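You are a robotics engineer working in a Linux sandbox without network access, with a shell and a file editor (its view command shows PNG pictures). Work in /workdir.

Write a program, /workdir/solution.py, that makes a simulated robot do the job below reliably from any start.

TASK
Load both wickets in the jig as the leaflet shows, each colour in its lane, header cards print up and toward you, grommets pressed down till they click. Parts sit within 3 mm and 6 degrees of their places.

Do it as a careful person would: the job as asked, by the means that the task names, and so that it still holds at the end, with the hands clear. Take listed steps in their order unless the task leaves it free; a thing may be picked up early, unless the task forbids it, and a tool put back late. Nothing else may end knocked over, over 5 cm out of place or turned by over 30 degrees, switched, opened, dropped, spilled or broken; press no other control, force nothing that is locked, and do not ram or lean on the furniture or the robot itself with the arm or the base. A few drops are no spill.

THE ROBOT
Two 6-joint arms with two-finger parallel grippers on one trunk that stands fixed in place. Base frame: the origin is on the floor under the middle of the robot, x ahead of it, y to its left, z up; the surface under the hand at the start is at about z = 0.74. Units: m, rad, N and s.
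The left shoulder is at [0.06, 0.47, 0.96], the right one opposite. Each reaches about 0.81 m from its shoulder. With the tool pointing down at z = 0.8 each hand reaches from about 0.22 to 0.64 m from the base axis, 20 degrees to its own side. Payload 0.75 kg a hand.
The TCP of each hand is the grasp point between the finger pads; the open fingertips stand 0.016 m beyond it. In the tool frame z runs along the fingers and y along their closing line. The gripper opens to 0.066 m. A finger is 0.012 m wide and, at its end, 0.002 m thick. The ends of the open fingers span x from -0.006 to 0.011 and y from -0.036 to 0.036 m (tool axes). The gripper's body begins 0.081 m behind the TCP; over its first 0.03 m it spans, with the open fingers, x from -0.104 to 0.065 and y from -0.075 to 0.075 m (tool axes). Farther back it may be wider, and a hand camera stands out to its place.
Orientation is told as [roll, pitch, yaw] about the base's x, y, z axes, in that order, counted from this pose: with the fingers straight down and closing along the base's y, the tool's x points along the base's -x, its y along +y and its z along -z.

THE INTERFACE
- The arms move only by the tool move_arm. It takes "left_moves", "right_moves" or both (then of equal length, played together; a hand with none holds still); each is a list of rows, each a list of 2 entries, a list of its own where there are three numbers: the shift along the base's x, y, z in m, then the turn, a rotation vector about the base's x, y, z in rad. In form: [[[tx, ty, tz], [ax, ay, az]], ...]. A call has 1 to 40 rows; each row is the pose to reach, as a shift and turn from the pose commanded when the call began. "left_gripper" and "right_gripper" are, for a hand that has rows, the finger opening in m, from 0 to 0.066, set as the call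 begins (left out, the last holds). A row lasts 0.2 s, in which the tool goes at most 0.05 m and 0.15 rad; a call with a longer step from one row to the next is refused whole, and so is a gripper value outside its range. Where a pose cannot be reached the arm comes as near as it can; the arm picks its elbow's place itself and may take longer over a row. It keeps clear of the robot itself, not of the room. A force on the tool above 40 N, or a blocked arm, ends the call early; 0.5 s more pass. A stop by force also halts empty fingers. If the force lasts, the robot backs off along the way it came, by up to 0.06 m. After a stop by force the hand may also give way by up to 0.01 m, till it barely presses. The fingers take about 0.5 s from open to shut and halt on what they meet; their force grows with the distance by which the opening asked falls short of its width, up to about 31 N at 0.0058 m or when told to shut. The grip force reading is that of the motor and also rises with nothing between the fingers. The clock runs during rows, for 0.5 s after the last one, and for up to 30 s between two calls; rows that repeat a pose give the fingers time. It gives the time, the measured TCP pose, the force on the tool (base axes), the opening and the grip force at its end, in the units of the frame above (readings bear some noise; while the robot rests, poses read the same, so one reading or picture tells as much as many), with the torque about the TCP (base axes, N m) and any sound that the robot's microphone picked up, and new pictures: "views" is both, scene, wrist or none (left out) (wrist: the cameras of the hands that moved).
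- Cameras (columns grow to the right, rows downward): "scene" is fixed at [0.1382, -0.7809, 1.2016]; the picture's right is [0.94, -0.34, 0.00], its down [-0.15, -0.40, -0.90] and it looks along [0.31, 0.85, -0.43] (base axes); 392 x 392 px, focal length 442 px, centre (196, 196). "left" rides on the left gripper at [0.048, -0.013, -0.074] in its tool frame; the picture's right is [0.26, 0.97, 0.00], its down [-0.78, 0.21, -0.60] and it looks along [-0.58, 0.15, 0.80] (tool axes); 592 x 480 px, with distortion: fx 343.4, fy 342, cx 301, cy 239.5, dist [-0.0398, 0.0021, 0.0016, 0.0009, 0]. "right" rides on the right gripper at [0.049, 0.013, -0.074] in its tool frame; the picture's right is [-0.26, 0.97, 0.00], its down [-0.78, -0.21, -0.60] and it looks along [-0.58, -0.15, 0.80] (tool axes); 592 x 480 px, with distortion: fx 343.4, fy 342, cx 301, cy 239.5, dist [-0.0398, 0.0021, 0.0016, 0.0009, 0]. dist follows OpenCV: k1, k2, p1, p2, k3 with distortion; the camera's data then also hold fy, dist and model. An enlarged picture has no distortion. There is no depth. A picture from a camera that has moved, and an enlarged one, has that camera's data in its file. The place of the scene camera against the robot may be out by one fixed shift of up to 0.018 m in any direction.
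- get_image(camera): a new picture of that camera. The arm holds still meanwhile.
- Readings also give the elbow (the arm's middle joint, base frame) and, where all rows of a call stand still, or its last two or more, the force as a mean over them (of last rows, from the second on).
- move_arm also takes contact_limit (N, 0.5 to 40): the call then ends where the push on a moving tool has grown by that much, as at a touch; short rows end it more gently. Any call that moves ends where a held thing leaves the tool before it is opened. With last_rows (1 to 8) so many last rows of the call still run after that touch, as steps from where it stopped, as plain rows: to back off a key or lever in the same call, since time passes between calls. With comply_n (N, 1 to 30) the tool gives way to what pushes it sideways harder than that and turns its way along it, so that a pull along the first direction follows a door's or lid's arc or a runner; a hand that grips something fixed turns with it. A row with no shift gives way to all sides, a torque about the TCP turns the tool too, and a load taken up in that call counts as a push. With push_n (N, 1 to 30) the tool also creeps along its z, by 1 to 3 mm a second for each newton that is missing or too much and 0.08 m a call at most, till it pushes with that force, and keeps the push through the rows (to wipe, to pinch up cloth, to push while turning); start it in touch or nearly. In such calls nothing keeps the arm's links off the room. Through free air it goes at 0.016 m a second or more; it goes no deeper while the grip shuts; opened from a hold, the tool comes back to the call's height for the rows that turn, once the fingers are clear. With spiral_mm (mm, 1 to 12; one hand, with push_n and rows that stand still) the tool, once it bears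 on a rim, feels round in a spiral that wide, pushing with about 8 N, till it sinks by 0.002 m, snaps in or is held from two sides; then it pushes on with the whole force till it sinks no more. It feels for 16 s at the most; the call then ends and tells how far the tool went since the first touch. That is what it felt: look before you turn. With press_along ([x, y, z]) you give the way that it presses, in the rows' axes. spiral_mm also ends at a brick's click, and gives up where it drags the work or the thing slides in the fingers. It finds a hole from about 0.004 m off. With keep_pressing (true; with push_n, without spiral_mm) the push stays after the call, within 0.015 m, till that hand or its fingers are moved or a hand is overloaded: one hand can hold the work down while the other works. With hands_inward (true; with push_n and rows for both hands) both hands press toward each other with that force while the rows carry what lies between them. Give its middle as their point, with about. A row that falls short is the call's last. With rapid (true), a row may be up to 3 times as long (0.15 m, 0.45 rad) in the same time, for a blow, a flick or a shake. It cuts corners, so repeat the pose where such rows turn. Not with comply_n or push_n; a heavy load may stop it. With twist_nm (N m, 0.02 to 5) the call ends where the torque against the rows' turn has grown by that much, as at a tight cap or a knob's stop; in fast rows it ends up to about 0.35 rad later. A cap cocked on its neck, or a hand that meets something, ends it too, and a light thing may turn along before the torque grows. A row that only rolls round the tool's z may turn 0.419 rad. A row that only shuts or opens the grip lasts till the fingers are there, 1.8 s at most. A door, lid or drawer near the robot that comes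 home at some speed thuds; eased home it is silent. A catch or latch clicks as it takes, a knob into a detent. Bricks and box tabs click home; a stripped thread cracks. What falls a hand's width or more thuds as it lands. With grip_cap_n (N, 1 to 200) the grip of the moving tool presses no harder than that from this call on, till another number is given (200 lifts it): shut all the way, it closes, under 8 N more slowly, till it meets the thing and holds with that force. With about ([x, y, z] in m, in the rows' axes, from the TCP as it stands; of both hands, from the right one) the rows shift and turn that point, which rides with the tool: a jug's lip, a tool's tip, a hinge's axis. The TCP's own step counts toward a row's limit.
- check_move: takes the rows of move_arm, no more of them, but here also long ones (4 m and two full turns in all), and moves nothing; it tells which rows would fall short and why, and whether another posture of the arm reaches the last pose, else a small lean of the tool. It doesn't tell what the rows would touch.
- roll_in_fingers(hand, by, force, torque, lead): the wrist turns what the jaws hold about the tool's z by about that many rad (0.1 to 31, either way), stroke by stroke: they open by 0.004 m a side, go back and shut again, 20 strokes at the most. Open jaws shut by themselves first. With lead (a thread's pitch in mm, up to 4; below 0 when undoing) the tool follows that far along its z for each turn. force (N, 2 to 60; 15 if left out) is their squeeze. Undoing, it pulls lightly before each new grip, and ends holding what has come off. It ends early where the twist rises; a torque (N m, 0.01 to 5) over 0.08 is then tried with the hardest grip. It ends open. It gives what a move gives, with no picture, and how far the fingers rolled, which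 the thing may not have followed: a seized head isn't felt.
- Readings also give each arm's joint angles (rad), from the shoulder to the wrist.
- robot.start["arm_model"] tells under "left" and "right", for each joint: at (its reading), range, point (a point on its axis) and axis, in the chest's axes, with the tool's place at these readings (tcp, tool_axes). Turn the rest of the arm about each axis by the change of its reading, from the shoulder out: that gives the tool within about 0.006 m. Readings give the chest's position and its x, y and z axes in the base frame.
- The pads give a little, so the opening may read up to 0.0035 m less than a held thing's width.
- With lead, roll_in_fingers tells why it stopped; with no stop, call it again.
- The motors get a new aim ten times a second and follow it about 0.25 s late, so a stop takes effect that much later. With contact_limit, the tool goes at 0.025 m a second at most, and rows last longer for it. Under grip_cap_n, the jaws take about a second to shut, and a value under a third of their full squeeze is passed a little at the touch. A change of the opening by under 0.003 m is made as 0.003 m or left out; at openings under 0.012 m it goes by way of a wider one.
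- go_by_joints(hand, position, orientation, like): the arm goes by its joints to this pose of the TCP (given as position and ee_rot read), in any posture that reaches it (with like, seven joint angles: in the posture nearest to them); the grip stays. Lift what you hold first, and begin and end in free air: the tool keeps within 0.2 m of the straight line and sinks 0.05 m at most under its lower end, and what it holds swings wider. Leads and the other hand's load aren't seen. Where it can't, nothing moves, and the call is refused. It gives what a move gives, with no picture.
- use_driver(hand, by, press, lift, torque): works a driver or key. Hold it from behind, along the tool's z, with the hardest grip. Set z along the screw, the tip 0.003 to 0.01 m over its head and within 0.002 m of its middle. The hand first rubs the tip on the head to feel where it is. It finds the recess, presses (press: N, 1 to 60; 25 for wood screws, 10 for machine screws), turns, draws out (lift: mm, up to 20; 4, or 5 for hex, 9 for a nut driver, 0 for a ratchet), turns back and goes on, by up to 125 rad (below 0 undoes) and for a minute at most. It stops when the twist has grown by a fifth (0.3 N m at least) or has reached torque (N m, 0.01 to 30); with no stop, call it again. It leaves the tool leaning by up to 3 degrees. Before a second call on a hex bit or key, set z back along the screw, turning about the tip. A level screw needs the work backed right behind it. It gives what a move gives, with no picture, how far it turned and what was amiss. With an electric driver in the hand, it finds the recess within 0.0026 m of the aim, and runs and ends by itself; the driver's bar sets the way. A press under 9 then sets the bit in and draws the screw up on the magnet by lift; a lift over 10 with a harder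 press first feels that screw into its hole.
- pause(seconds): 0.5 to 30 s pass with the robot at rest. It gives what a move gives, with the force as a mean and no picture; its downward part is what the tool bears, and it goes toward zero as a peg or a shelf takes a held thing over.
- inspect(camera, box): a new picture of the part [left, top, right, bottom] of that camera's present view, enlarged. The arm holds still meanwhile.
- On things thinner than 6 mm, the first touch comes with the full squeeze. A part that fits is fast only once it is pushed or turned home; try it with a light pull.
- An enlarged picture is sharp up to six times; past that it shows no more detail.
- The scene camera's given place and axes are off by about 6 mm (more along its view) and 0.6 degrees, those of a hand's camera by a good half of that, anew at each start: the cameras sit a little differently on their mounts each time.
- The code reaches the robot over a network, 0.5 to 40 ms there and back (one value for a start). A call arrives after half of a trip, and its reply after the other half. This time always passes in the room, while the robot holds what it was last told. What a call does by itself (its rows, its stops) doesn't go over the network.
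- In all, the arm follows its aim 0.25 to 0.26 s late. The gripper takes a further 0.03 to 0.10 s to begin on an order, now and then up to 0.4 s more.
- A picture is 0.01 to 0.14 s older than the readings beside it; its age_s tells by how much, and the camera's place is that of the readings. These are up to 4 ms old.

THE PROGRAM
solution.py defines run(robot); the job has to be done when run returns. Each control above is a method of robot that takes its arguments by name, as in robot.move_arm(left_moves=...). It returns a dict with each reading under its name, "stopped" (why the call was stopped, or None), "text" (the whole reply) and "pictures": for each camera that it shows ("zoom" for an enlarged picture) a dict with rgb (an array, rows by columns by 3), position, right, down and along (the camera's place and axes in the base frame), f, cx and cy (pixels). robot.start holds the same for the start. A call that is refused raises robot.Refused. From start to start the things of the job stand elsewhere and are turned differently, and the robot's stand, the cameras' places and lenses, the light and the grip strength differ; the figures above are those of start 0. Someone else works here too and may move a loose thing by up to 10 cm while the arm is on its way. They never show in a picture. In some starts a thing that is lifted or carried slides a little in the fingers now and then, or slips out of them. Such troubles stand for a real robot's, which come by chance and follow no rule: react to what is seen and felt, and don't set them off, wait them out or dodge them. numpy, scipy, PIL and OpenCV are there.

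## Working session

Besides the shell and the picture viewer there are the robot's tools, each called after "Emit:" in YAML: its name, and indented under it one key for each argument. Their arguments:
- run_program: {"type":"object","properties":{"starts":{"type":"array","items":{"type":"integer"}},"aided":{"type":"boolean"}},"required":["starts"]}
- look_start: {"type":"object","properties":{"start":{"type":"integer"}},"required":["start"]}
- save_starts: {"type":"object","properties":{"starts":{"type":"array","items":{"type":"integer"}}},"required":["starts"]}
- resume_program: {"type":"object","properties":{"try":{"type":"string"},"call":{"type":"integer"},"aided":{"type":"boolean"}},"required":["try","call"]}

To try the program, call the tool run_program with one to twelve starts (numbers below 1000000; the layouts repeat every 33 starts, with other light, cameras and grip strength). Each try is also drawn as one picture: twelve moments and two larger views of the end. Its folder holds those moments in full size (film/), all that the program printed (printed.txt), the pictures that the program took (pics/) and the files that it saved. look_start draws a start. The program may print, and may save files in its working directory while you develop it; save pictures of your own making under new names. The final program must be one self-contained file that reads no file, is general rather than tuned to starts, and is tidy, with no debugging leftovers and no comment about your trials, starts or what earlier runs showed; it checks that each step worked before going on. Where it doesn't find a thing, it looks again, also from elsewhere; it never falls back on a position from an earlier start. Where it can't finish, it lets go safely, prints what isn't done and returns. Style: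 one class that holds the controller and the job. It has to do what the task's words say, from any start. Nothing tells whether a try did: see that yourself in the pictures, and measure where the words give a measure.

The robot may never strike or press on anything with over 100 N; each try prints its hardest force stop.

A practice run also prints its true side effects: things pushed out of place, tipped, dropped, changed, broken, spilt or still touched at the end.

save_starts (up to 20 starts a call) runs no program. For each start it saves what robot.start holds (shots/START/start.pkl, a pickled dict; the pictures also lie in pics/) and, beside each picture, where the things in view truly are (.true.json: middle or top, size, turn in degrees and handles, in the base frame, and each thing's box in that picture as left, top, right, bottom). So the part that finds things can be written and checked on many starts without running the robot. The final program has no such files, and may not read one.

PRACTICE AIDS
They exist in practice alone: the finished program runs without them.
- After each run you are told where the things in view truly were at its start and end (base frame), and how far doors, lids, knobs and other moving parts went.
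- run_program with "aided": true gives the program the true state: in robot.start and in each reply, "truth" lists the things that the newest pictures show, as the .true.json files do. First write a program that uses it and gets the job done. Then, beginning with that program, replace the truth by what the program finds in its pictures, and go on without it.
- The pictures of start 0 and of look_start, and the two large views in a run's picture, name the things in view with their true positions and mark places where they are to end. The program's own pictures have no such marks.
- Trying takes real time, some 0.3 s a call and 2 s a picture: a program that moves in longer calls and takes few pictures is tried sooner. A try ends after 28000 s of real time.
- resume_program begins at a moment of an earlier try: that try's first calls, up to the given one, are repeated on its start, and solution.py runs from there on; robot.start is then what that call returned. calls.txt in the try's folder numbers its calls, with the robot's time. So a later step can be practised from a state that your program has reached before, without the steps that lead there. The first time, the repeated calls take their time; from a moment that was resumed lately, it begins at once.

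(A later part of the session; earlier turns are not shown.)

```bash
cd /workdir; sed -n 800,1180p dev/core.py
```

```text
        field = sample(cv2.GaussianBlur(clue.field, (0, 0), blur), pixels)
        match = (field[..., 0] * (dv * dv - du * du) - field[..., 1] * 2 * du * dv) / (du * du + dv * dv + 1e-9)
        score = match.sum(1) * (1 + blur / 2)
        if clue.colour is not None:
            face = project(clue.view, apply(poses, clue.face))
            colour = sample(cv2.GaussianBlur(clue.colour, (0, 0), blur / 2), face)
            score += 0.4 * len(clue.points) * colour.mean(1)
        return score

    def refine(self, kind, clues, pivot, seat, shift, spread, solids):
        """Draws a pose onto the nearest edges by robust least squares."""
        pose = pivot @ frame(shift[:3], shift[3:]) @ seat
        edges = [self.visible_edges(clue.view, kind, pose, solids, 5) for clue in clues]
        for reach in (5, 3, 2, 2):
            moved = pivot @ frame(shift[:3], shift[3:])
            found = [self.edge_offsets(clue, moved @ seat, *edge, moved[:3, 3], reach)
                     for clue, edge in zip(clues, edges)]
            slopes, offsets, weights = (np.concatenate(column) for column in zip(*found))
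            slopes = (slopes.reshape(-1, 2, 3) @ pivot[:3, :3]).reshape(-1, 6)
            step = np.zeros(6)
            for _ in range(5):
                weighted = slopes.T * weights / (1 + ((slopes @ step - offsets) / (0.25 * reach)) ** 2)
                information = weighted @ slopes
                step = np.linalg.solve(information + np.diag(spread ** -2), weighted @ offsets - shift / spread ** 2)
            shift = shift + step
        pose = pivot @ frame(shift[:3], shift[3:]) @ seat
        colours = [values_at(clue.view, clue.colour, apply(pose, clue.face))
                   for clue in clues if clue.colour is not None]
        colours = np.concatenate(colours + [[]])
        met = (weights > 0) & (abs(slopes @ step - offsets) < 1)
        support = met.sum() / max(len(met), 1)
        colour = np.mean(colours[colours != 0] > 0) if colours.any() else 1.0
        if kind == "wicket" and colours.any():  # its edges are faint, so its thinness counts as much
            support = (support + colour ** 2) / 2
        return Record(pose=pose, support=support, count=len(met), merit=(2 * support - 1) * len(met), pivot=moved,
                      colour=colour, shown=np.sum(colours > 0) / max(len(colours), 1), information=information)

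    @staticmethod
    def edge_offsets(clue, pose, points, directions, centre, reach):
        """For edge points in view: how their pixels move with the pose, and the way to the picture's edge."""
        view = clue.view
        local = apply(inverse(view.camera) @ pose, points)
        pixels = project(view, local)
        along = project(view, apply(inverse(view.camera) @ pose, points + 1e-4 * directions)) - pixels
        normals = along[:, ::-1] * (1, -1) / (length(along)[:, None] + 1e-12)
        steps = np.arange(-reach - 1, reach + 1.1, 0.5)
        lines = pixels[:, None] + normals[:, None] * steps[:, None]
        seen = (local[:, 2] > 0.02) & (sample(clue.free, lines).min(1) > 0.5) if len(points) else []
        if not np.any(seen):
            return np.zeros((0, 6)), np.zeros(0), np.zeros(0)
        profile = sample(view.image, lines[seen])
        strength = length(profile[:, 2:] - profile[:, :-2])
        before, at, after = strength[:, :-2], strength[:, 1:-1], strength[:, 2:]
        peaks = at * (at >= before) * (at > after) * np.exp(-0.5 * (steps[2:-2] / reach) ** 2)
        best = np.arange(len(peaks)), peaks.argmax(1)
        bend = np.minimum(before[best] - 2 * at[best] + after[best], -1e-6)
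        offsets = steps[2:-2][best[1]] + np.clip(0.25 * (before[best] - after[best]) / bend, -0.5, 0.5)
        weights = np.clip((at[best] - 4) / 12, 0, 1) * (peaks[best] > 0)
        local, normals = local[seen], normals[seen]
        slope = np.column_stack([normals, -(normals * local[:, :2]).sum(1) / local[:, 2]]) * view.focal / local[:, 2:]
        slope = slope @ view.camera[:3, :3].T
        return np.hstack([slope, np.cross(apply(pose, points[seen]) - centre, slope)]), offsets, weights

    def candidates(self, kind, views, area, height, most, without=()):
        """Level poses, best first, at which a thing's colour and size show in the area (low and high x, y)."""
        box = BOXES[kind] * ((0.06, 1, 0) if kind == "leaflet" else 1)  # the leaflet is known by its foot
        cell = 0.002 if kind == "grommet" else 0.003
        xs, ys = (np.arange(low, high, cell) for low, high in np.transpose(area))
        spots = grid(xs, ys, [height + box[1, 2]])
        solids = self.solids(without)
        total, seen = np.zeros((2, len(xs), len(ys)), np.float32)
        coarse = grid(xs[::3], ys[::3], [height + box[1, 2]])
        for view in views:
            local = apply(inverse(view.camera), spots)
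            pixels = project(view, local).reshape(len(xs), len(ys), 2)
            clear = np.float32(~hidden(view.camera[:3, 3], coarse, solids)).reshape(len(xs[::3]), -1)
            weight = cv2.resize(clear, (len(ys), len(xs))) * ((0.35 / length(local)) ** 3).reshape(total.shape)
            total += weight * sample(self.likeness(view, kind), pixels)
            seen += weight * sample(view.free, pixels)
        evidence = total / (seen + 0.05)
        half, rim = (box[1, :2] - box[0, :2]) / 2, 0.007
        size = int(np.ceil((length(half) + rim) / cell))
        offsets = grid(np.arange(-size, size + 1) * cell, np.arange(-size, size + 1) * cell, [0])
        best, turn = np.full((2,) + total.shape, -9.0)
        for angle in [0] if kind == "grommet" else np.radians(np.arange(-90, 90, 4)):
            outside = (abs(apply(spin(2, -angle), offsets)[:, :2]) - half).max(1).reshape(2 * size + 1, -1)
            inner, outer = outside < 0, (outside > 0.001) & (outside < rim)
            kernel = np.float32(0.6 * inner / inner.sum() - 0.4 * outer / outer.sum())
            score = cv2.filter2D(evidence, -1, kernel, borderType=cv2.BORDER_CONSTANT)
            turn[score > best], best = angle, np.maximum(best, score)
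        poses, spots = [], spots.reshape(total.shape + (3,))
        while len(poses) < most and best.max() > 0.2:
            peak = np.unravel_index(best.argmax(), best.shape)
            pose = frame(spots[peak], (0, 0, turn[peak]))
            poses.append(pose @ frame(-np.append(box[:, :2].mean(0), box[1, 2])))
            best[(abs((spots - spots[peak]) @ pose[:3, :2]) < 1.5 * half).all(-1)] = -9
        return poses

    # ---------------------------------------------------------------- calibration

    def viewpoint(self, arm, target, distance, yaw, lean):
        """Joint readings that aim the camera at a point, with the hand as near to this yaw and lean as can be."""
        yaws, leans = grid(np.radians(np.arange(-180, 180, 10)), np.radians(np.arange(-50, 51, 5))).T
        aimed = frame(-apply(arm.mount, (0, -0.05 * distance, distance)))
        poses = frame(target) @ spin(2, yaws) @ spin(1, -leans) @ DOWN @ aimed
        q, room = self.joints_for(arm, poses)
        usable = np.flatnonzero((room > 0.02) & (poses[:, 2, 3] > 0.11))
        if len(usable):
            usable = usable[self.clearance(poses[usable], self.hand_spheres(OPEN), self.solids()) > 0.025]
        if not len(usable):
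            return None
        return q[usable[np.argmin((wrap(yaws - yaw) ** 2 + (3 * (leans - lean)) ** 2)[usable])]]

    def look_at(self, arm, target, distance, yaw, lean):
        """A view of a point, or None where the arm can't get one."""
        for farther in (0, 0.05, 0.1, 0.2):
            q = self.viewpoint(arm, target, distance + farther, yaw, lean)
            if q is not None:
                self.take_turn(arm)
                self.travel(arm, q, None if arm.held else OPEN)
                return self.look(arm)
        return None

    def note_sighting(self, view, kind, fit):
        """Keeps the camera pose that a fit to the jig or the fingers implies, and calibrates anew."""
        seen = inverse(view.camera) @ fit.pivot
        lever = np.eye(6)
        lever[:3, 3:] = np.cross(np.eye(3), -inverse(seen)[:3, 3])
        floor = lever @ np.diag(np.repeat([0.0002, 0.0005], 3) ** 2) @ lever.T
        doubt = np.linalg.inv(fit.information + np.eye(6)) + floor
        view.arm.sightings.append(Record(q=view.q, of_jig=kind == "jig", seen=seen, seat=inverse(fit.pose) @ fit.pivot,
                                         weight=np.linalg.cholesky(np.linalg.inv(doubt)).T))
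        self.calibrate(view.arm)
        view.camera = self.tool(view.arm, view.q) @ view.arm.mount
        self.mask_fingers(view)

    def calibrate(self, arm):
        """Fits the arm's place, its joint offsets and its camera's mount to all its sightings."""
        q, of_jig, seen, seat, weight = (np.array([getattr(sighting, key) for sighting in arm.sightings])
                                         for key in ("q", "of_jig", "seen", "seat", "weight"))
        doubts = np.array([1, 1, 0.005, 0.002, 0.002, 1] + [0.025] * 6 + [0.004] * 3 + [0.01] * 3)
        expected = np.append(twist(arm.base) * (1, 1, 0, 0, 0, 1) - (0, 0, TABLE_Z, 0, 0, 0), np.zeros(12))

        def adopt(values):
            arm.base, arm.offsets = frame(values[:3], values[3:6]), values[6:12]
            arm.mount = arm.given_mount @ frame(values[12:15], values[15:])

        def residuals(values):
            adopt(values)
            cameras = np.where(of_jig[:, None, None], self.tool(arm, q), np.eye(4)) @ arm.mount
            errors = np.einsum("nij,nj->ni", weight, twist(inverse(cameras @ seen) @ seat))
            errors /= (1 + (errors ** 2).sum(1, keepdims=True) / 36) ** 0.25
            return np.append(errors, (values - expected) / doubts)

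        start = np.concatenate([twist(arm.base), arm.offsets, twist(inverse(arm.given_mount) @ arm.mount)])
        adopt(least_squares(residuals, start, x_scale=1e-3, max_nfev=30).x)

    def find_jig(self, arm):
        """Looks for the jig with an arm that isn't calibrated yet, and ties the arm to the jig's frame."""
        known = self.of_kind("jig")
        middle = np.array((-0.07, 0, 0) if known else (0.44, 0.04, 0))
        for x, y, yaw in ((0, 0, 0), (0, 0.1, 0.3), (0, -0.12, -0.3), (0.06, 0, -0.6 * arm.outward)):
            view = self.look_at(arm, middle + (x, y, 0), 0.40, yaw, -0.3)
            if view is None:
                continue
            self.learn_table_colour(view)
            if not arm.sightings:
                tool = self.tool(arm, view.q)
                fit = self.locate("fingers", tool, [view], [0.003] * 3 + [0.008] * 3, tool @ frame(TIP))
                if fit.support < 0.6:
                    continue
                self.note_sighting(view, "fingers", fit)
            area = [middle[:2] - 0.35, middle[:2] + 0.35]
            for guess in [np.eye(4)] if known else self.candidates("jig", [view], area, 0, 1):
                fit = self.locate("jig", guess, [view], (0.012, 0.012, 0.012, 0.03, 0.03, 0.05), without=known)
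                if fit.support > 0.7 and fit.count > 80 and abs(heading(fit.pose)) < 0.6:
                    change = inverse(fit.pose)
                    arm.base, view.camera = change @ arm.base, change @ view.camera
                    fit.pivot, fit.pose = change @ fit.pivot, np.eye(4)
                    self.note_sighting(view, "jig", fit)
                    if not known:
                        self.add("jig", np.eye(4))
                        for other in self.arms:
                            other.base = arm.base
                    return view
        raise Trouble("the jig wasn't found")

    def sight_jig(self, view, doubt):
        """Adds a view's sight of the jig to the calibration; doubt is how far (m) it may be from its place."""
        spread = np.array([1, 1, 0.7, 2, 2, 3]) * doubt
        fit = self.locate("jig", np.eye(4), [view], spread, without=self.of_kind("jig"))
        if fit.support > 0.6 and fit.count > 60:
            self.note_sighting(view, "jig", fit)
            return True
        return False

    def prepare_arm(self, arm):
        """Calibrates an arm on views of the jig from many sides. Returns the views."""
        views, sighted = [self.find_jig(arm)], 1
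        for x, y, distance, yaw, lean in JIG_VIEWS:
            target = (x, y * arm.outward, JIG_TOP)
            view = self.look_at(arm, target, distance, np.radians(yaw) * arm.outward, np.radians(lean))
            if view and self.sight_jig(view, 0.008 if sighted < 4 else 0.003):
                views.append(view)
                sighted += 1
            if sighted == 9:
                break
        if sighted < 6:
            raise Trouble(f"the {arm.side} arm couldn't be calibrated")
        for view in views:
            view.camera = self.tool(arm, view.q) @ arm.mount
        return views

    def overview(self, arm):
        """Views of this arm's half of the table."""
        spots = apply(arm.base, [(x, y * arm.outward + 0.03, TABLE_Z) for x, y in TABLE_VIEWS])
        views = [self.look_at(arm, spot, 0.38, 0, -0.35) for spot in spots]
        return [view for view in views if view]

    # ---------------------------------------------------------------- survey

    def best_views(self, kind, pose, views):
        """The three views that show a thing best: the nearer and the more complete, the better."""
        def exposure(view):
            points = self.visible_edges(view, kind, pose, solids[:0], 12)[0]
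            local = apply(inverse(view.camera) @ pose, points)
            shown = sample(view.free, project(view, local)[None])[0] * (local[:, 2] > 0.02)
            return np.mean(shown * ~hidden(view.camera[:3, 3], apply(pose, points), solids)) ** 3 / length(local).mean()

        solids = self.solids()
        return sorted(views, key=exposure, reverse=True)[:3]

    def fit_resting(self, kind, guess, views, doubt, without=()):
        """Fits a thing that may be off its guess by doubt (m) along the table, but hardly in height or tilt."""
        points = apply(guess, corners(BOXES[kind]))
        reach = min(length((points - points.mean(0))[:, :2]).max(), 0.12)
        turn = {"grommet": 1e-4, "wicket": 0.03}.get(kind, doubt / reach) if guess[2, 2] > 0.7 else doubt / reach
        tilt = 0.02 if kind == "wicket" else 0.005
        rise = 0.0005 if kind in CARDS and guess[2, 3] > JIG_TOP - 0.004 else 0.0015  # heights are surest on the jig
        return self.locate(kind, guess, views, (doubt, doubt, rise, tilt, tilt, turn), frame(points.mean(0)), without)

    def fit_anyhow(self, kind, guess, views, doubt, without=()):
        """Fits a thing whose ends may be off its guess by doubt (m) in any direction."""
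        half = np.ptp(BOXES[kind], axis=0) / 2
        turns = (0.1, 0.1, 1e-4) if kind == "grommet" else doubt / np.sqrt(half @ half - half ** 2)
        return self.locate(kind, guess, views, (doubt, doubt, doubt, *turns), without=without)

    def recognise(self, kind, guess, views, fitter, doubt):
        """Fits a thing, either way round, to the views that show it best. None unless it fits well."""
        views, middle = self.best_views(kind, guess, views), frame(BOXES[kind].mean(0))
        ways = [guess, guess @ middle @ spin(2, np.pi) @ inverse(middle)][:1 + (kind in FLAT)]
        fit = max((fitter(kind, way, views, doubt) for way in ways), key=lambda fit: fit.merit)
        shown = fit.colour > 0.4 and fit.shown >= {"wicket": 0.45, "grommet": 0.15}.get(kind, 0)
        return fit if fit.support > 0.5 and fit.count > 20 and shown and not self.taken(kind, fit.pose) else None

    @staticmethod
    def is_plainly_grommet(kind, fit):
        """Whether its colour vouches for a grommet, whose edges are faint when it lies on its side."""
        return kind == "grommet" and fit.shown > 0.6

    def taken(self, kind, pose):
        """Whether a thing at this pose would have its middle in a known thing. A wicket has room for other things."""
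        spots = [(apply(inverse(thing.pose), middle_of(kind, pose)), BOXES[thing.kind]) for thing in self.things
                 if (thing.kind == "wicket") == (kind == "wicket")]
        return any((spot > low).all() and (spot < high).all() for spot, (low, high) in spots)

    def covers(self, kind, pose):
        """Whether a thing at this pose would lie over or under a known one of its kind."""
        spots = [apply(inverse(thing.pose), middle_of(kind, pose)) for thing in self.of_kind(kind)]
        return any(((spot > BOXES[kind][0]) & (spot < BOXES[kind][1]))[:2].all() for spot in spots)

    def add(self, kind, pose, astray=False):
        """Notes a thing; astray tells that it no longer lies where it did at the start."""
        self.things.append(Record(kind=kind, pose=pose, astray=astray, blank=False, placed=False, snapped=False))
        return self.things[-1]

    def forget(self, thing):
        """Strikes a thing that isn't where it was; a wicket may have gone together with its holder."""
        self.last_seen = middle_of(thing.kind, thing.pose) * (1, 1, 0)
        gone = [thing] + [holder for holder in self.of_kind("holder")
                          if thing.kind == "wicket" and length(holder.pose[:3, 3] - thing.pose[:3, 3]) < 0.01]
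        self.things = [other for other in self.things if not any(other is item for item in gone)]

    def lose(self, arm):
        """Notes that the held part has slipped out, and may have knocked a wicket."""
        self.forget(arm.held)
        arm.held = None
        for lane in self.lanes:
            lane.views = []

    def missing(self):
        """The kinds of which too few things are known."""
        return [kind for kind, count in COUNTS.items() if len(self.of_kind(kind)) < count]

    def find_leaflet(self, views):
        """Adds the leaflet if it shows: its foot gives its line, and its sides its place on that line."""
        kind, solids, fits = "leaflet", self.solids(), []
        for guess in self.candidates(kind, views, BEHIND_JIG, 0, 3):
            if abs(heading(guess)) < 0.6:
                pose = self.fit_resting(kind, guess, self.best_views(kind, guess, views), 0.012).pose
                poses = pose @ frame(grid([0], np.arange(-0.22, 0.22, 0.002), [0]))
                scores = sum(self.agreement(self.clues(view, kind, pose, solids), poses, 2) for view in views)
                fit = self.recognise(kind, poses[scores.argmax()], views, self.fit_resting, 0.004)
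                fits += [(scores.max(), fit.pose)] if fit else []
        if fits:
            self.add(kind, max(fits, key=lambda fit: fit[0])[1])

    def survey(self, views, area, kinds):
        """Adds the things of these kinds that lie level in the area, on the table or on a card rest."""
        for kind in filter(COLOURS.get, kinds):
            guesses = [guess for height in ((REST_TOP, 0) if kind in CARDS else (0,))
                       for guess in self.candidates(kind, views, area, height, COUNTS[kind] + 2)
                       if not self.taken(kind, guess)]
            fits = [self.recognise(kind, guess, views, self.fit_resting, 0.004) for guess in guesses]
            for fit in sorted(filter(None, fits), key=lambda fit: -fit.merit):
                if kind in self.missing() and not self.covers(kind, fit.pose):
                    card = self.add(kind, fit.pose)
                    if kind == "backing" and card.pose[2, 3] > REST_TOP / 2 and len(self.of_kind("rest")) < 2:
                        self.add("rest", card.pose @ frame((-0.03, 0, -REST_TOP)))

    def check_holders(self):
        """Takes a close look for a missing wicket at each holder that isn't known to have one."""
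        for holder in self.of_kind("holder"):
            guess = raised(holder.pose, SLOT_FLOOR)
            if "wicket" in self.missing() and not self.taken("wicket", guess):
                wicket = self.add("wicket", guess)
                middle, yaw = middle_of("wicket", guess), wrap(2 * heading(guess)) / 2
                view = self.look_at(self.nearest_arm(middle), middle, 0.22, yaw, -0.2)
                if not (view and self.measure(wicket, view, 0.002)):
                    self.things.pop()

    def dropped(self, kind, seat, spots, relief):
        """The poses in which a part comes to rest on a relief when it is let down at each x, y and yaw."""
        seat = frame(-middle_of(kind, seat)) @ seat
        spheres = np.float32(self.part_spheres(kind, seat))
        tips = np.cross(spheres[:, :3] / np.maximum(abs(spheres[:, :3]).max(0), 0.02) ** 2, (0, 0, 1))
        poses = frame(spots * (1, 1, 0), spots * (0, 0, 1))
        for step in np.geomspace(0.008, 0.0002, 22):  # the side that bears is raised till the middle lies lowest
            centres = apply(np.float32(poses), spheres[:, :3])
            needs = sample(relief.heights, (centres[..., 1::-1] - relief.corner[::-1]) / relief.cell) - centres[..., 2]
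            poses = poses @ frame(turn=step * tips)[needs.argmax(1)]
        poses[:, 2, 3] = needs.max(1) + spheres[0, 3]
        return poses @ seat

    def likely_poses(self, kind, seat, views, area, relief):
        """The few distinct poses of a dropped part in the area that agree best with the views."""
        alike = solids_of(thing for thing in self.things if kind in COLOURS and thing.kind in COLOURS
                          and length(np.subtract(COLOURS[thing.kind], COLOURS[kind])[:2]) < 0.2)
        clues = [self.clues(view, kind, frame(view.camera[:3, 3] * (1, 1, 0) + (0.1, 0, 0)) @ seat, alike[:0])
                 for view in views]
        for clue in clues:
            if kind == "wicket":
                clue.field = self.edge_field(1.5 * clue.thin, clue.free)
            if clue.colour is not None:
                clue.colour[silhouette(clue.view, clue.view.camera, alike) & (clue.colour > 0)] = 0
        size = np.ptp(BOXES[kind], axis=0).max()
        count = 15000 + int(6e5 * np.ptp(area, axis=0).prod())
        spots = self.random.uniform([*area[0], -np.pi], [*area[1], np.pi], (count, 3))
        for blur, keep, scatter in ((6, 1000, 0.004), (4, 400, 0.002), (2.5, 400, 0)):
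            poses = [self.dropped(kind, seat, some, relief) for some in np.array_split(spots, 1 + len(spots) // 10000)]
            scores = np.concatenate([sum(self.agreement(clue, some, blur) for clue in clues) for some in poses])
            best = np.argsort(-scores)[:keep]
            poses, spots = np.concatenate(poses)[best], np.repeat(spots[best], 15, 0)
            spots += self.random.normal(size=spots.shape) * scatter * np.array([1, 1, 2 / size])
        distinct = []
        while len(poses) and len(distinct) < 3:
            distinct.append(poses[0])
            poses = poses[length(middle_of(kind, poses) - middle_of(kind, poses[0])) > 0.012]
        return distinct

    def best_fit(self, kind, views, area):
        """The best fit, or None, of a thing that lies anyhow in the area.

        It may be in its place or stuck on the way there, lie on the table or on others, or be propped on the legs.
        """
        guesses = [place.pose for place in self.places if place.kind == kind and not place.thing][:1]
        if guesses:
            poses = wedged(guesses[0]) if kind == "wicket" else hanging(kind, guesses[0])
            clues = [self.clues(view, kind, guesses[0], solids_of([])) for view in views]
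            guesses.append(poses[sum(self.agreement(clue, poses, 3) for clue in clues).argmax()])
        solids = self.solids(without=self.of_kind("wicket", "leaflet"))
```

```bash
cd /workdir; sed -n 1180,1580p dev/core.py
```

```text
        solids = self.solids(without=self.of_kind("wicket", "leaflet"))
        props = [planes(apply(wicket.pose, corners(PROP))) for wicket in self.of_kind("wicket")
                 if kind in FLAT and (abs(wicket.pose[:2, 3] - area.mean(0)) < np.ptp(area, axis=0) / 2 + 0.1).all()]
        for seat, bearers in product(seats(kind), [solids, [*solids, *props]] if props else [solids]):
            guesses += self.likely_poses(kind, seat, views, area, relief_of(bearers, area))
        fits = filter(None, (self.recognise(kind, guess, views, self.fit_anyhow, 0.003) for guess in guesses))
        return max(fits, key=lambda fit: fit.merit, default=None)

    def look_round(self, point, distance, turn):
        """Views of a point from three sides, with the known things blanked out."""
        arm = self.nearest_arm(point)
        views = [self.look_at(arm, point, distance, yaw + turn, lean)
                 for yaw, lean in ((-0.8, -0.3), (0, -0.55), (0.8, -0.3))]
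        views = [view for view in views if view]
        for view in views:
            self.mask_known(view)
        return views

    def gather(self, kind, views, area):
        """Adds a missing thing that shows in the views, if a closer look bears it out."""
        fit = self.best_fit(kind, views, area)
        if fit:
            middle = middle_of(kind, fit.pose)
            views = self.look_round(middle, 0.16 + 0.5 * np.ptp(BOXES[kind], axis=0).max(), 0.3)
            fit = views and self.best_fit(kind, views, middle[:2] + [[-0.03], [0.03]])
        if fit and (fit.support > 0.65 or self.is_plainly_grommet(kind, fit)):
            self.add(kind, self.let_down(kind, fit, views) if kind in FLAT else fit.pose, astray=True)

    def let_down(self, kind, fit, views):
        """A flat part's pose at rest on what lies under it, unless the given free fit is far better."""
        middle = middle_of(kind, fit.pose)[:2]
        relief = relief_of(self.solids(without=self.of_kind("wicket", "leaflet")), [middle, middle])
        guess = self.dropped(kind, seats(kind)[0], np.append(middle, heading(fit.pose))[None], relief)[0]
        resting = self.fit_resting(kind, guess, views, 0.002)
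        return resting.pose if resting.support > fit.support - 0.2 else fit.pose

    def nearest_arm(self, point):
        return min(self.arms, key=lambda arm: length(apply(arm.base, arm.shoulder) - point))

    def search(self):
        """Looks for the missing things: where one was last seen, also from close by, then over the whole table."""
        patches = apply(self.arms[0].base, grid((0.32, 0.57), np.arange(-0.46, 0.6, 0.21), [TABLE_Z]))
        patches = [(patch, 0.34) for patch in patches[np.argsort(length(patches - self.last_seen))]]
        for turn, (patch, distance) in product((0, 0.6), [(self.last_seen, 0.34), (self.last_seen, 0.18), *patches]):
            if not self.missing() or not self.patience:
                return
            self.patience -= 1
            views, area = self.look_round(patch, distance, turn), patch[:2] + distance * np.array([[-0.41], [0.41]])
            for kind in self.missing() if views else ():
                if kind == "wicket":
                    self.check_holders()
                if kind in self.missing():
                    self.gather(kind, views, area)
                if kind != "grommet" and kind in self.missing():
                    self.survey(views, area, [kind])

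    # ---------------------------------------------------------------- planning

    @staticmethod
    def ways(kind):
        """The turns under which a part stays the same."""
        return spin(2, np.radians(np.arange(0, 360, {"grommet": 15, "wicket": 180}.get(kind, 360))))

    def holds(self, kind):
        """The ways to hold a part: tool poses in its frame, widths, costs and whether the camera faces the holes."""
        leans, around = np.radians(np.arange(-50, 51, 5)), np.radians(np.arange(0, 360, 15))
        if kind == "grommet":
            rows = grid([0], [0], [0.0065], around, leans, [0.014], [0])
        elif kind == "wicket":
            leans = np.radians(np.r_[-150:-110:10, -110:111:5, 120:151:10])
            rows = np.vstack([grid([0], [0], [0.052, 0.07], [0, np.pi], leans, [0.036], [0]),
                              grid([0], [LEG_Y, -LEG_Y], [0.052, 0.07], around, leans, [0.004], [1.5])])
        else:
            middle = BOXES[kind][:, 0].mean()
            along = [0.004] if kind == "header" else np.arange(-0.06, 0.061, 0.015)
            height = 0.004 if kind in WADS else -0.002
            rows = grid(middle + np.array(along), [0], [height], [0, np.pi], leans, [0.056], [0])
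            rows[:, 6] = ((rows[:, 0] - middle) / 0.035) ** 2
            if kind == "header":
                rows = np.vstack([rows, grid([middle], [0], [-0.002], [np.pi / 2, -np.pi / 2], leans, [0.042], [2])])
            rows[:, 2] += 0.005 * abs(np.sin(rows[:, 4]))
        yaws, leans, widths, costs = rows[:, 3:].T
        pinch = TIP - (0, 0, 0.002 * (kind == "wicket"))
        poses = frame(rows[:, :3]) @ spin(2, yaws) @ spin(1, -leans) @ DOWN @ frame(-pinch)
        if kind == "wicket":  # a camera in its plane measures it badly
            costs = costs + 4 * np.exp(-(apply(poses, EYE)[:, 0] / 0.025) ** 2)
        own = np.array([planes(block) for block in blocks(kind)])
        usable = self.room_for_hand(poses, widths, own, floor=-1) > 0.001
        return Record(poses=poses[usable], widths=widths[usable], costs=costs[usable],
                      facing=((yaws == 0) | (kind not in FLAT))[usable])

    def makeshift_holds(self, thing):
        """More ways to hold a part as it lies, good enough to take it out into the open.

        A flat part on a slant may be taken with upright fingers, too, and a grommet from any side like a ball.
        """
        if thing.kind == "grommet":
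            yaws, leans, rolls = np.radians(grid(np.arange(0, 360, 15), np.arange(-45, 46, 15), (-20, 0, 20))).T
            tools = frame(middle_of(thing.kind, thing.pose)) @ spin(2, yaws) @ spin(1, -leans) @ spin(0, rolls)
            poses = inverse(thing.pose) @ tools @ DOWN @ frame((0, 0, 0.002) - TIP)
            widths = np.round(0.012 * abs(poses[:, 2, 1]) + 0.014 * length(poses[:, :2, 1]), 3)
            clear = self.room_for_hand(thing.pose @ poses, widths, self.loaded(), floor=-1) > 0.001
            costs = 500 * abs(widths - 0.014) + 3 * abs(rolls) + LAST_RESORT * ~clear
            return Record(poses=poses, widths=widths, costs=costs)
        holds = self.holds(thing.kind)
        if thing.kind == "wicket":
            return holds
        roll = np.arctan2(*thing.pose[2, 1:3])
        level = spin(0, -roll) @ frame((0, 0, -BOXES[thing.kind][1, 1] * abs(np.sin(roll))))
        return Record(poses=np.concatenate([holds.poses, level @ holds.poses]), costs=np.tile(holds.costs, 2),
                      widths=np.append(holds.widths, holds.widths * np.cos(roll)))

    @staticmethod
    def gape(width):
        """The opening with which the fingers pass a part of this width."""
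        return min(width + 0.012, OPEN) if width else 0.0

    def room_for_hand(self, poses, widths, solids, floor=0.0):
        """The clearance of the hand at each pose, its fingers opened to pass these widths."""
        gaps = np.zeros(len(poses))
        for width in np.unique(widths):
            alike = widths == width
            gaps[alike] = self.clearance(poses[alike], self.hand_spheres(self.gape(width)), solids, floor)
        return gaps

    def strain(self, arm, kind, poses, holds, solids=None, care=0.6, most_lean=MOST_LEAN):
        """The cost of each hold (columns) on a part at each pose (rows); infinite where it can't be had.

        care is the weight of the tool's lean.
        """
        tools = poses[:, None] @ holds.poses
        q, room = self.joints_for(arm, tools)
        leans = np.arccos(np.clip(-tools[..., 2, 2], -1, 1))
        costs = 0.02 / (abs(room) + 0.02) + 0.05 * q[..., 5] ** 2 + 0.4 / q[..., 2] ** 4
        costs += care * (leans ** 2 + 6 * leans ** 4)
        costs += sum(2 * np.exp(-(length(q - shunned) / 0.25) ** 2) for shunned in arm.shunned)
        costs[(room <= 0) | (leans > most_lean)] = np.inf
        if solids is not None:
            rows, columns = np.nonzero(costs < np.inf)
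            tools, widths = tools[rows, columns], holds.widths[columns]
            bottoms = apply(poses, corners(BOXES[kind]))[rows, :, 2].min(-1)
            tips = apply(tools, finger_blocks(0)[0])[..., 2].min(-1)
            tools[:, 2, 3] += np.maximum(bottoms + 0.0015 - tips, 0)
            gaps = np.minimum(*(self.room_for_hand(raised(tools, rise), widths, solids) for rise in (0, 0.02)))
            reachable = self.joints_for(arm, raised(tools, 0.06))[1] > -0.1
            tightness = 0.0005 / (np.maximum(gaps, 0) + 0.0005) - 2000 * np.minimum(gaps, 0)
            costs[rows, columns] += np.where((gaps > -0.003) & reachable, tightness, np.inf)
        return costs

    @staticmethod
    def standoff(poses, openings, solids):
        """How far the tool must rise from each pose till its fingertips, so far apart, clear what is under them."""
        tips = finger_blocks(0)[:2, ::2] + np.multiply.outer(openings, [[(0, 0.5, 0)], [(0, -0.5, 0)]])
        tips = apply(poses, tips.reshape(-1, 8, 3))
        return (ground(tips, solids) - tips[..., 2]).max(-1)

    def overreach(self, thing, holds, widths):
        """How far each hold must be raised lest the fingers shut on a thing under a card as well; mostly zero."""
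        poses, solids = thing.pose @ holds, self.solids(without=[thing])
        wide, narrow = (self.standoff(poses, widths + play, solids) + 0.0015 for play in (0.01, -0.003))
        return np.where((narrow > np.maximum(wide + 0.002, 0)) & (widths > 0) & (thing.kind in CARDS), narrow, 0)

    def pick_costs(self, arm, thing, holds, solids):
        """The cost of each hold on a part where it lies; a stray one may be hidden from the camera or on a stack."""
        costs = holds.costs + self.strain(arm, thing.kind, thing.pose[None], holds, solids)[0]
        if thing.astray:
            eyes = apply(raised(thing.pose @ holds.poses, 0.03), EYE)
            costs += 3 * hidden(middle_of(thing.kind, thing.pose), eyes, solids)
            costs += 8 * (self.overreach(thing, holds.poses, holds.widths) > 0)
        return costs

    def grasp_for(self, thing, holds, solids):
        """The cheapest of the holds on a part where it lies, with either arm."""
        costs = [self.pick_costs(arm, thing, holds, solids) for arm in self.arms]
        arm, hold = np.unravel_index(np.argmin(costs), np.shape(costs))
        return Record(cost=np.min(costs), arm=self.arms[arm], thing=thing,
                      hold=holds.poses[hold], width=holds.widths[hold])

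    def spots(self, kind, seat, solids):
        """Free spots on the table or the jig where a part can be put down so, and costs for the cramped ones."""
        spots = self.random.uniform((0.2, -0.3, -np.pi), (0.55, 0.4, np.pi), (12000, 3))
        poses = frame(apply(self.arms[0].base, spots * (1, 1, 0)) * (1, 1, 0), spots * (0, 0, 1))
        footing = apply(poses, np.clip(apply(seat, corners(BOXES[kind])), -0.04, 0.04))
        on_jig = ((footing > BOXES["jig"][0]) & (footing < BOXES["jig"][1]))[..., :2].all((1, 2))
        poses[on_jig, 2, 3] = JIG_TOP
        spheres = self.part_spheres(kind, seat)
        gaps = self.clearance(poses, spheres, solids, floor=-1)
        if on_jig.any():
            gaps[on_jig] = self.clearance(poses[on_jig], spheres, solids[1:], floor=-1)
        free = np.flatnonzero(gaps > 0.008)[:1500]
        return poses[free] @ seat, 0.01 / gaps[free]

    def plan(self, thing, place, later=None):
        """The cheapest way to take a part to its place, straight or by a spot where it is put down first.

        With later, the solids that will be there when the part is due, it is only put down for now.
        """
        kind, holds, now = thing.kind, self.holds(thing.kind), self.solids(without=[thing])
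        then = now if later is None else np.concatenate([now, later])
        ways, care, routes, picks, sets = self.ways(kind), 3 if kind == "grommet" else 1.4, [], {}, {}
        for arm in self.arms:
            ends = self.strain(arm, kind, place.pose @ ways, holds, then, care) + np.where(holds.facing, 0, np.inf)
            picks[arm.side] = self.pick_costs(arm, thing, holds, now)
            sets[arm.side] = holds.costs + ends.min(0)
            costs = picks[arm.side] + ends + (0 if later is None else np.inf)
            way, hold = np.unravel_index(costs.argmin(), costs.shape)
            routes.append(Record(cost=costs.min(), arm=arm, hold=hold, way=ways[way], spot=None))
        if min(route.cost for route in routes) > DETOUR + 1:
            spots, cramped = self.spots(kind, seats(kind)[0], then)
            for giver, taker in product(self.arms if len(spots) else [], repeat=2):
                chosen = np.arange(len(spots))
                for obstacles in (None, then):
                    first, second = (self.via(arm, kind, spots[chosen], holds, costs[arm.side], obstacles)
                                     for arm, costs in ((giver, picks), (taker, sets)))
                    costs = first.min(1) + second.min(1) + cramped[chosen]
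                    costs += length(spots[chosen, :3, 3] - thing.pose[:3, 3])
                    best = np.argsort(costs)[:80]
                    chosen = chosen[best]
                hold = first[best[0]].argmin()
                routes.append(Record(cost=costs[best[0]] + DETOUR, arm=giver, hold=hold, spot=spots[chosen[0]]))
        route = min(routes, key=lambda route: route.cost)
        route.thing, route.width, route.hold = thing, holds.widths[route.hold], holds.poses[route.hold]
        return route

    def loose(self, kind):
        """The parts of a kind that aren't placed yet, from right to left."""
        return sorted((thing for thing in self.of_kind(kind) if not thing.placed), key=lambda thing: thing.pose[1, 3])

    def choose(self, place):
        """The route of the loose part that suits a place: one that is astray, else the one on the same side."""
        things = self.loose(place.kind)
        if not things:
            raise Trouble(f"no {place.kind} was found")
        rank = sum(other.kind == place.kind and not other.thing and other.pose[1, 3] < place.pose[1, 3]
                   for other in self.places)
        for thing in things:
            if thing.kind == "grommet" and thing.pose[2, 2] < 0.5:  # it lies on its side, so either end may come up
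                cost, pose = self.plan(thing, place).cost, thing.pose
                thing.pose = pose @ frame((0, 0, BOXES["grommet"][1, 2]), (np.pi, 0, 0))
                thing.pose = pose if cost < self.plan(thing, place).cost else thing.pose
        routes = [self.plan(thing, place) for thing in things]
        costs = [length(thing.pose[:3, 3] - place.pose[:3, 3]) if place.kind in WADS else 10 * abs(n - rank)
                 for n, thing in enumerate(things)]
        costs = [cost + min(route.cost, 30) - 50 * route.thing.astray for route, cost in zip(routes, costs)]
        return routes[np.argmin(costs)]

    def far_grommet(self):
        """A route that brings near a grommet which the loaded jig would put out of easy reach, or None."""
        later, holds = solids_of(self.places[:-4]), self.holds("grommet")
        for thing, place in zip(self.loose("grommet"), sorted(self.places[-4:], key=lambda place: place.pose[1, 3])):
            now = self.solids(without=[thing])
            then = np.concatenate([now, later])
            if self.grasp_for(thing, holds, then).cost > self.grasp_for(thing, holds, now).cost + 0.5:
                route = self.plan(thing, place, later)
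                if route.cost < np.inf:
                    return route
        return None

    def via(self, arm, kind, spots, holds, costs, solids):
        """The costs of the holds with the strain at each spot added; only the cheapest holds are tried."""
        upright = -(spots[0] @ holds.poses)[:, 2, 2] > np.cos(MOST_LEAN)
        tried = np.argsort(np.where(upright, costs, np.inf))[:40]
        total = np.full((len(spots), len(costs)), np.inf)
        some = Record(poses=holds.poses[tried], widths=holds.widths[tried])
        total[:, tried] = costs[tried] + self.strain(arm, kind, spots, some, solids)
        return total

    # ---------------------------------------------------------------- handling

    def go_over(self, arm, pose, opening=None):
        """Travels to a tool pose in free air."""
        self.take_turn(arm)
        self.travel(arm, self.joints_for(arm, pose)[0], opening)

    def widest(self, pose, least):
        """The widest opening, which hides the least from the camera, for which there is room at a tool pose."""
        for opening in (OPEN, 0.045, 0.03):
            if opening > least and self.clearance(pose[None], self.hand_spheres(opening), self.solids())[0] > 0.006:
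                return opening
        return least

    def measure(self, thing, view, doubt):
        """Measures a resting thing anew. False if it doesn't show where it was, None if that place is hidden."""
        fit = self.fit_resting(thing.kind, thing.pose, [view], doubt, [thing])
        if fit.count < 15:
            return None
        if fit.support < (0.4 if self.is_plainly_grommet(thing.kind, fit) else 0.6 if fit.colour > 0.4 else 0.75):
            return False
        thing.pose = fit.pose
        return True

    def confirm(self, arm, thing, doubt):
        """Measures a part with the hand's camera, or strikes it; a stray grommet may be hidden. Returns the view."""
        view = self.look(arm)
        shows = self.measure(thing, view, doubt)
        if not (shows or shows is None and thing.kind == "grommet" and thing.astray):
            self.forget(thing)
            raise Trouble(f"the {thing.kind} isn't where it was")
        return view

    @staticmethod
    def shows_print(view, header):
        """Whether a header's top is more mottled along its line of print than along its bare end."""
        def mottle(x):
            spots = grid(x + np.linspace(-0.002, 0.002, 5), np.linspace(-0.018, 0.018, 73), [BOXES["header"][1, 2]])
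            pixels = project(view, apply(inverse(view.camera) @ header.pose, spots)).reshape(5, -1, 2)
            shades = np.log(sample(view.image, pixels)[..., 0] + 4)
            return np.percentile(abs(shades - cv2.blur(shades, (9, 1))), 60)

        return mottle(-0.014) > min(2.2 * mottle(0.009), 0.03)

    def reach(self, route):
        """Measures a part from close by and brings the fingers to its hold, but no deeper than what lies under them."""
        arm, thing, hold = route.arm, route.thing, route.hold
        if route.cost == np.inf:
            self.forget(thing)
            raise Trouble(f"the {thing.kind} can't be reached")
        clear = apply(thing.pose, corners(BOXES[thing.kind]))[:, 2].max() - apply(thing.pose @ hold, TIP)[2] + 0.02
        opening = self.widest(raised(thing.pose @ hold, clear), self.gape(route.width))
        self.go_over(arm, raised(thing.pose @ hold, clear + 0.01), opening)
        for doubt in (0.003, 0.001):
            self.settle(arm, raised(thing.pose @ hold, clear))
            view = self.confirm(arm, thing, doubt)
        if thing.kind == "header" and not thing.blank and not self.shows_print(view, thing):
            thing.blank = True
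            raise Trouble("a header lies print down")
        standoff = self.standoff(thing.pose @ hold, self.gape(route.width), self.solids())[0] - 0.0005
        pose = raised(thing.pose @ hold, max(standoff, self.overreach(thing, hold, route.width)[0]))
        self.set_fingers(arm, self.gape(route.width))
        self.approach(arm, raised(pose, 0.005), TIP, 0.0008)
        self.sink(arm, pose, TIP)

    def grasp(self, route):
        """Shuts the fingers on a part."""
        arm, thing = route.arm, route.thing
        self.reach(route)
        self.set_fingers(arm, 0, SQUEEZE.get(thing.kind, 12))
        for _ in range(3):
            if arm.opening > route.width + 0.002:  # the fingertips drag on what lies under them
                self.nod(arm, 0.0007)
        if thing.kind not in SQUEEZE:
            self.set_fingers(arm, 0)
        least = 0.012 if thing.kind == "grommet" else route.width  # a grommet may turn between the pads
        if not least - 0.0045 < arm.opening < route.width + 0.002:
            self.forget(thing)
            raise Trouble(f"the fingers missed the {thing.kind}")
        arm.grip = inverse(self.tool(arm)) @ thing.pose
        arm.grip[1, 3] = inverse(route.hold)[1, 3]
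        arm.held, arm.width = thing, arm.opening

    def ways_out(self, thing, fixed):
        """Level shifts clear of the fixed solids: first those after which a part is best taken, then into the open."""
        kind, holds = thing.kind, self.holds(thing.kind)
        pose = levelled(kind, thing.pose) if kind in FLAT else thing.pose
        shifts = grid(np.linspace(-0.04, 0.04, 9), np.linspace(-0.04, 0.04, 9), [0])
        spheres = self.part_spheres(kind, pose)
        stages = [frame(share * shifts + (0, 0, 0.001)) for share in (0, 0.2, 0.5, 0.8, 1.1)]
        gaps, all_gaps = (np.array([self.clearance(stage, spheres, solids, floor=-1) for stage in stages])
                          for solids in (fixed, self.solids(without=[thing])))
        costs = [holds.costs + self.strain(arm, kind, frame(0.7 * shifts) @ pose, holds, fixed) for arm in self.arms]
        costs = np.min(costs, (0, 2)) + 10 * length(shifts) + 2 * (all_gaps.min(0) < gaps.min(0) - 0.001)
        openness = 3 * np.minimum(gaps[-1], 0.03) + length(shifts) + self.random.random(len(shifts)) / 50
        costs = np.minimum(costs, 50 - openness)
        usable = (gaps.min(0) >= np.minimum(gaps[0], 0.0005)) & shifts.any(1)
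        return shifts[usable][np.argsort(costs[usable])]

    @staticmethod
    def purchase(thing, way):
        """Where the shut fingertips come down to move a part that way, and how far they go before it follows."""
        if thing.kind in FLAT:
            return apply(thing.pose, BOXES[thing.kind].mean(0) * (1, 1, 2)), 0.0
        if thing.kind == "grommet":
            return middle_of(thing.kind, thing.pose) - 0.016 * way - (0, 0, 0.003), 0.006
        along = way @ thing.pose[:3, 2]  # the wire is pushed by its bar or by the inside of a leg
        height, slack = (-0.011, 0.007) if along > 0.7 else (0.015, 0.007) if along < -0.7 else (0.035, 0.013)
        return apply(thing.pose, (0, 0, height)), slack

    def stroke(self, thing, shift):
        """The route of the shut fingertips that moves a part by a shift and keeps them off what is loaded."""
        way, solids = shift / length(shift), self.solids(without=[thing])
        spot, slack = self.purchase(thing, way)
        yaws, leans = np.radians(grid(np.arange(0, 360, 15), np.arange(-40, 41, 10))).T
        tools = frame(spot) @ spin(2, yaws) @ spin(1, -leans) @ DOWN @ frame(-TIP)
        stages = np.outer(np.linspace(0, 1, 5), shift + slack * way)
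        heights = ground(spot + stages, solids)
        stages[:, 2] = np.minimum(heights - heights[0], 0)
        gaps = self.clearance(frame(stages[:, None]) @ tools, self.hand_spheres(0), self.loaded(), floor=-1).min(0)
        costs = np.where(gaps > 0.002, 0.005 / np.maximum(gaps, 0.002), np.inf)
        pushes = Record(poses=inverse(thing.pose) @ tools, widths=np.zeros(len(tools)), costs=costs)
        return Record(**vars(self.grasp_for(thing, pushes, solids)), shift=shift, run_up=slack * way)

    def shove(self, route, light):
        """Drags a part that the fingers can't get round into the open, with their shut tips pressed down.

        The light things may be swept along; they are looked for anew.
        """
        arm, thing = route.arm, route.thing
        self.reach(route)
        start = frame(route.run_up) @ self.tool(arm)
        for _ in range(4):
            rest = self.miss(arm, frame(route.shift) @ start, TIP)[:3] * (1, 1, 0) @ arm.base[:3, :3]
```

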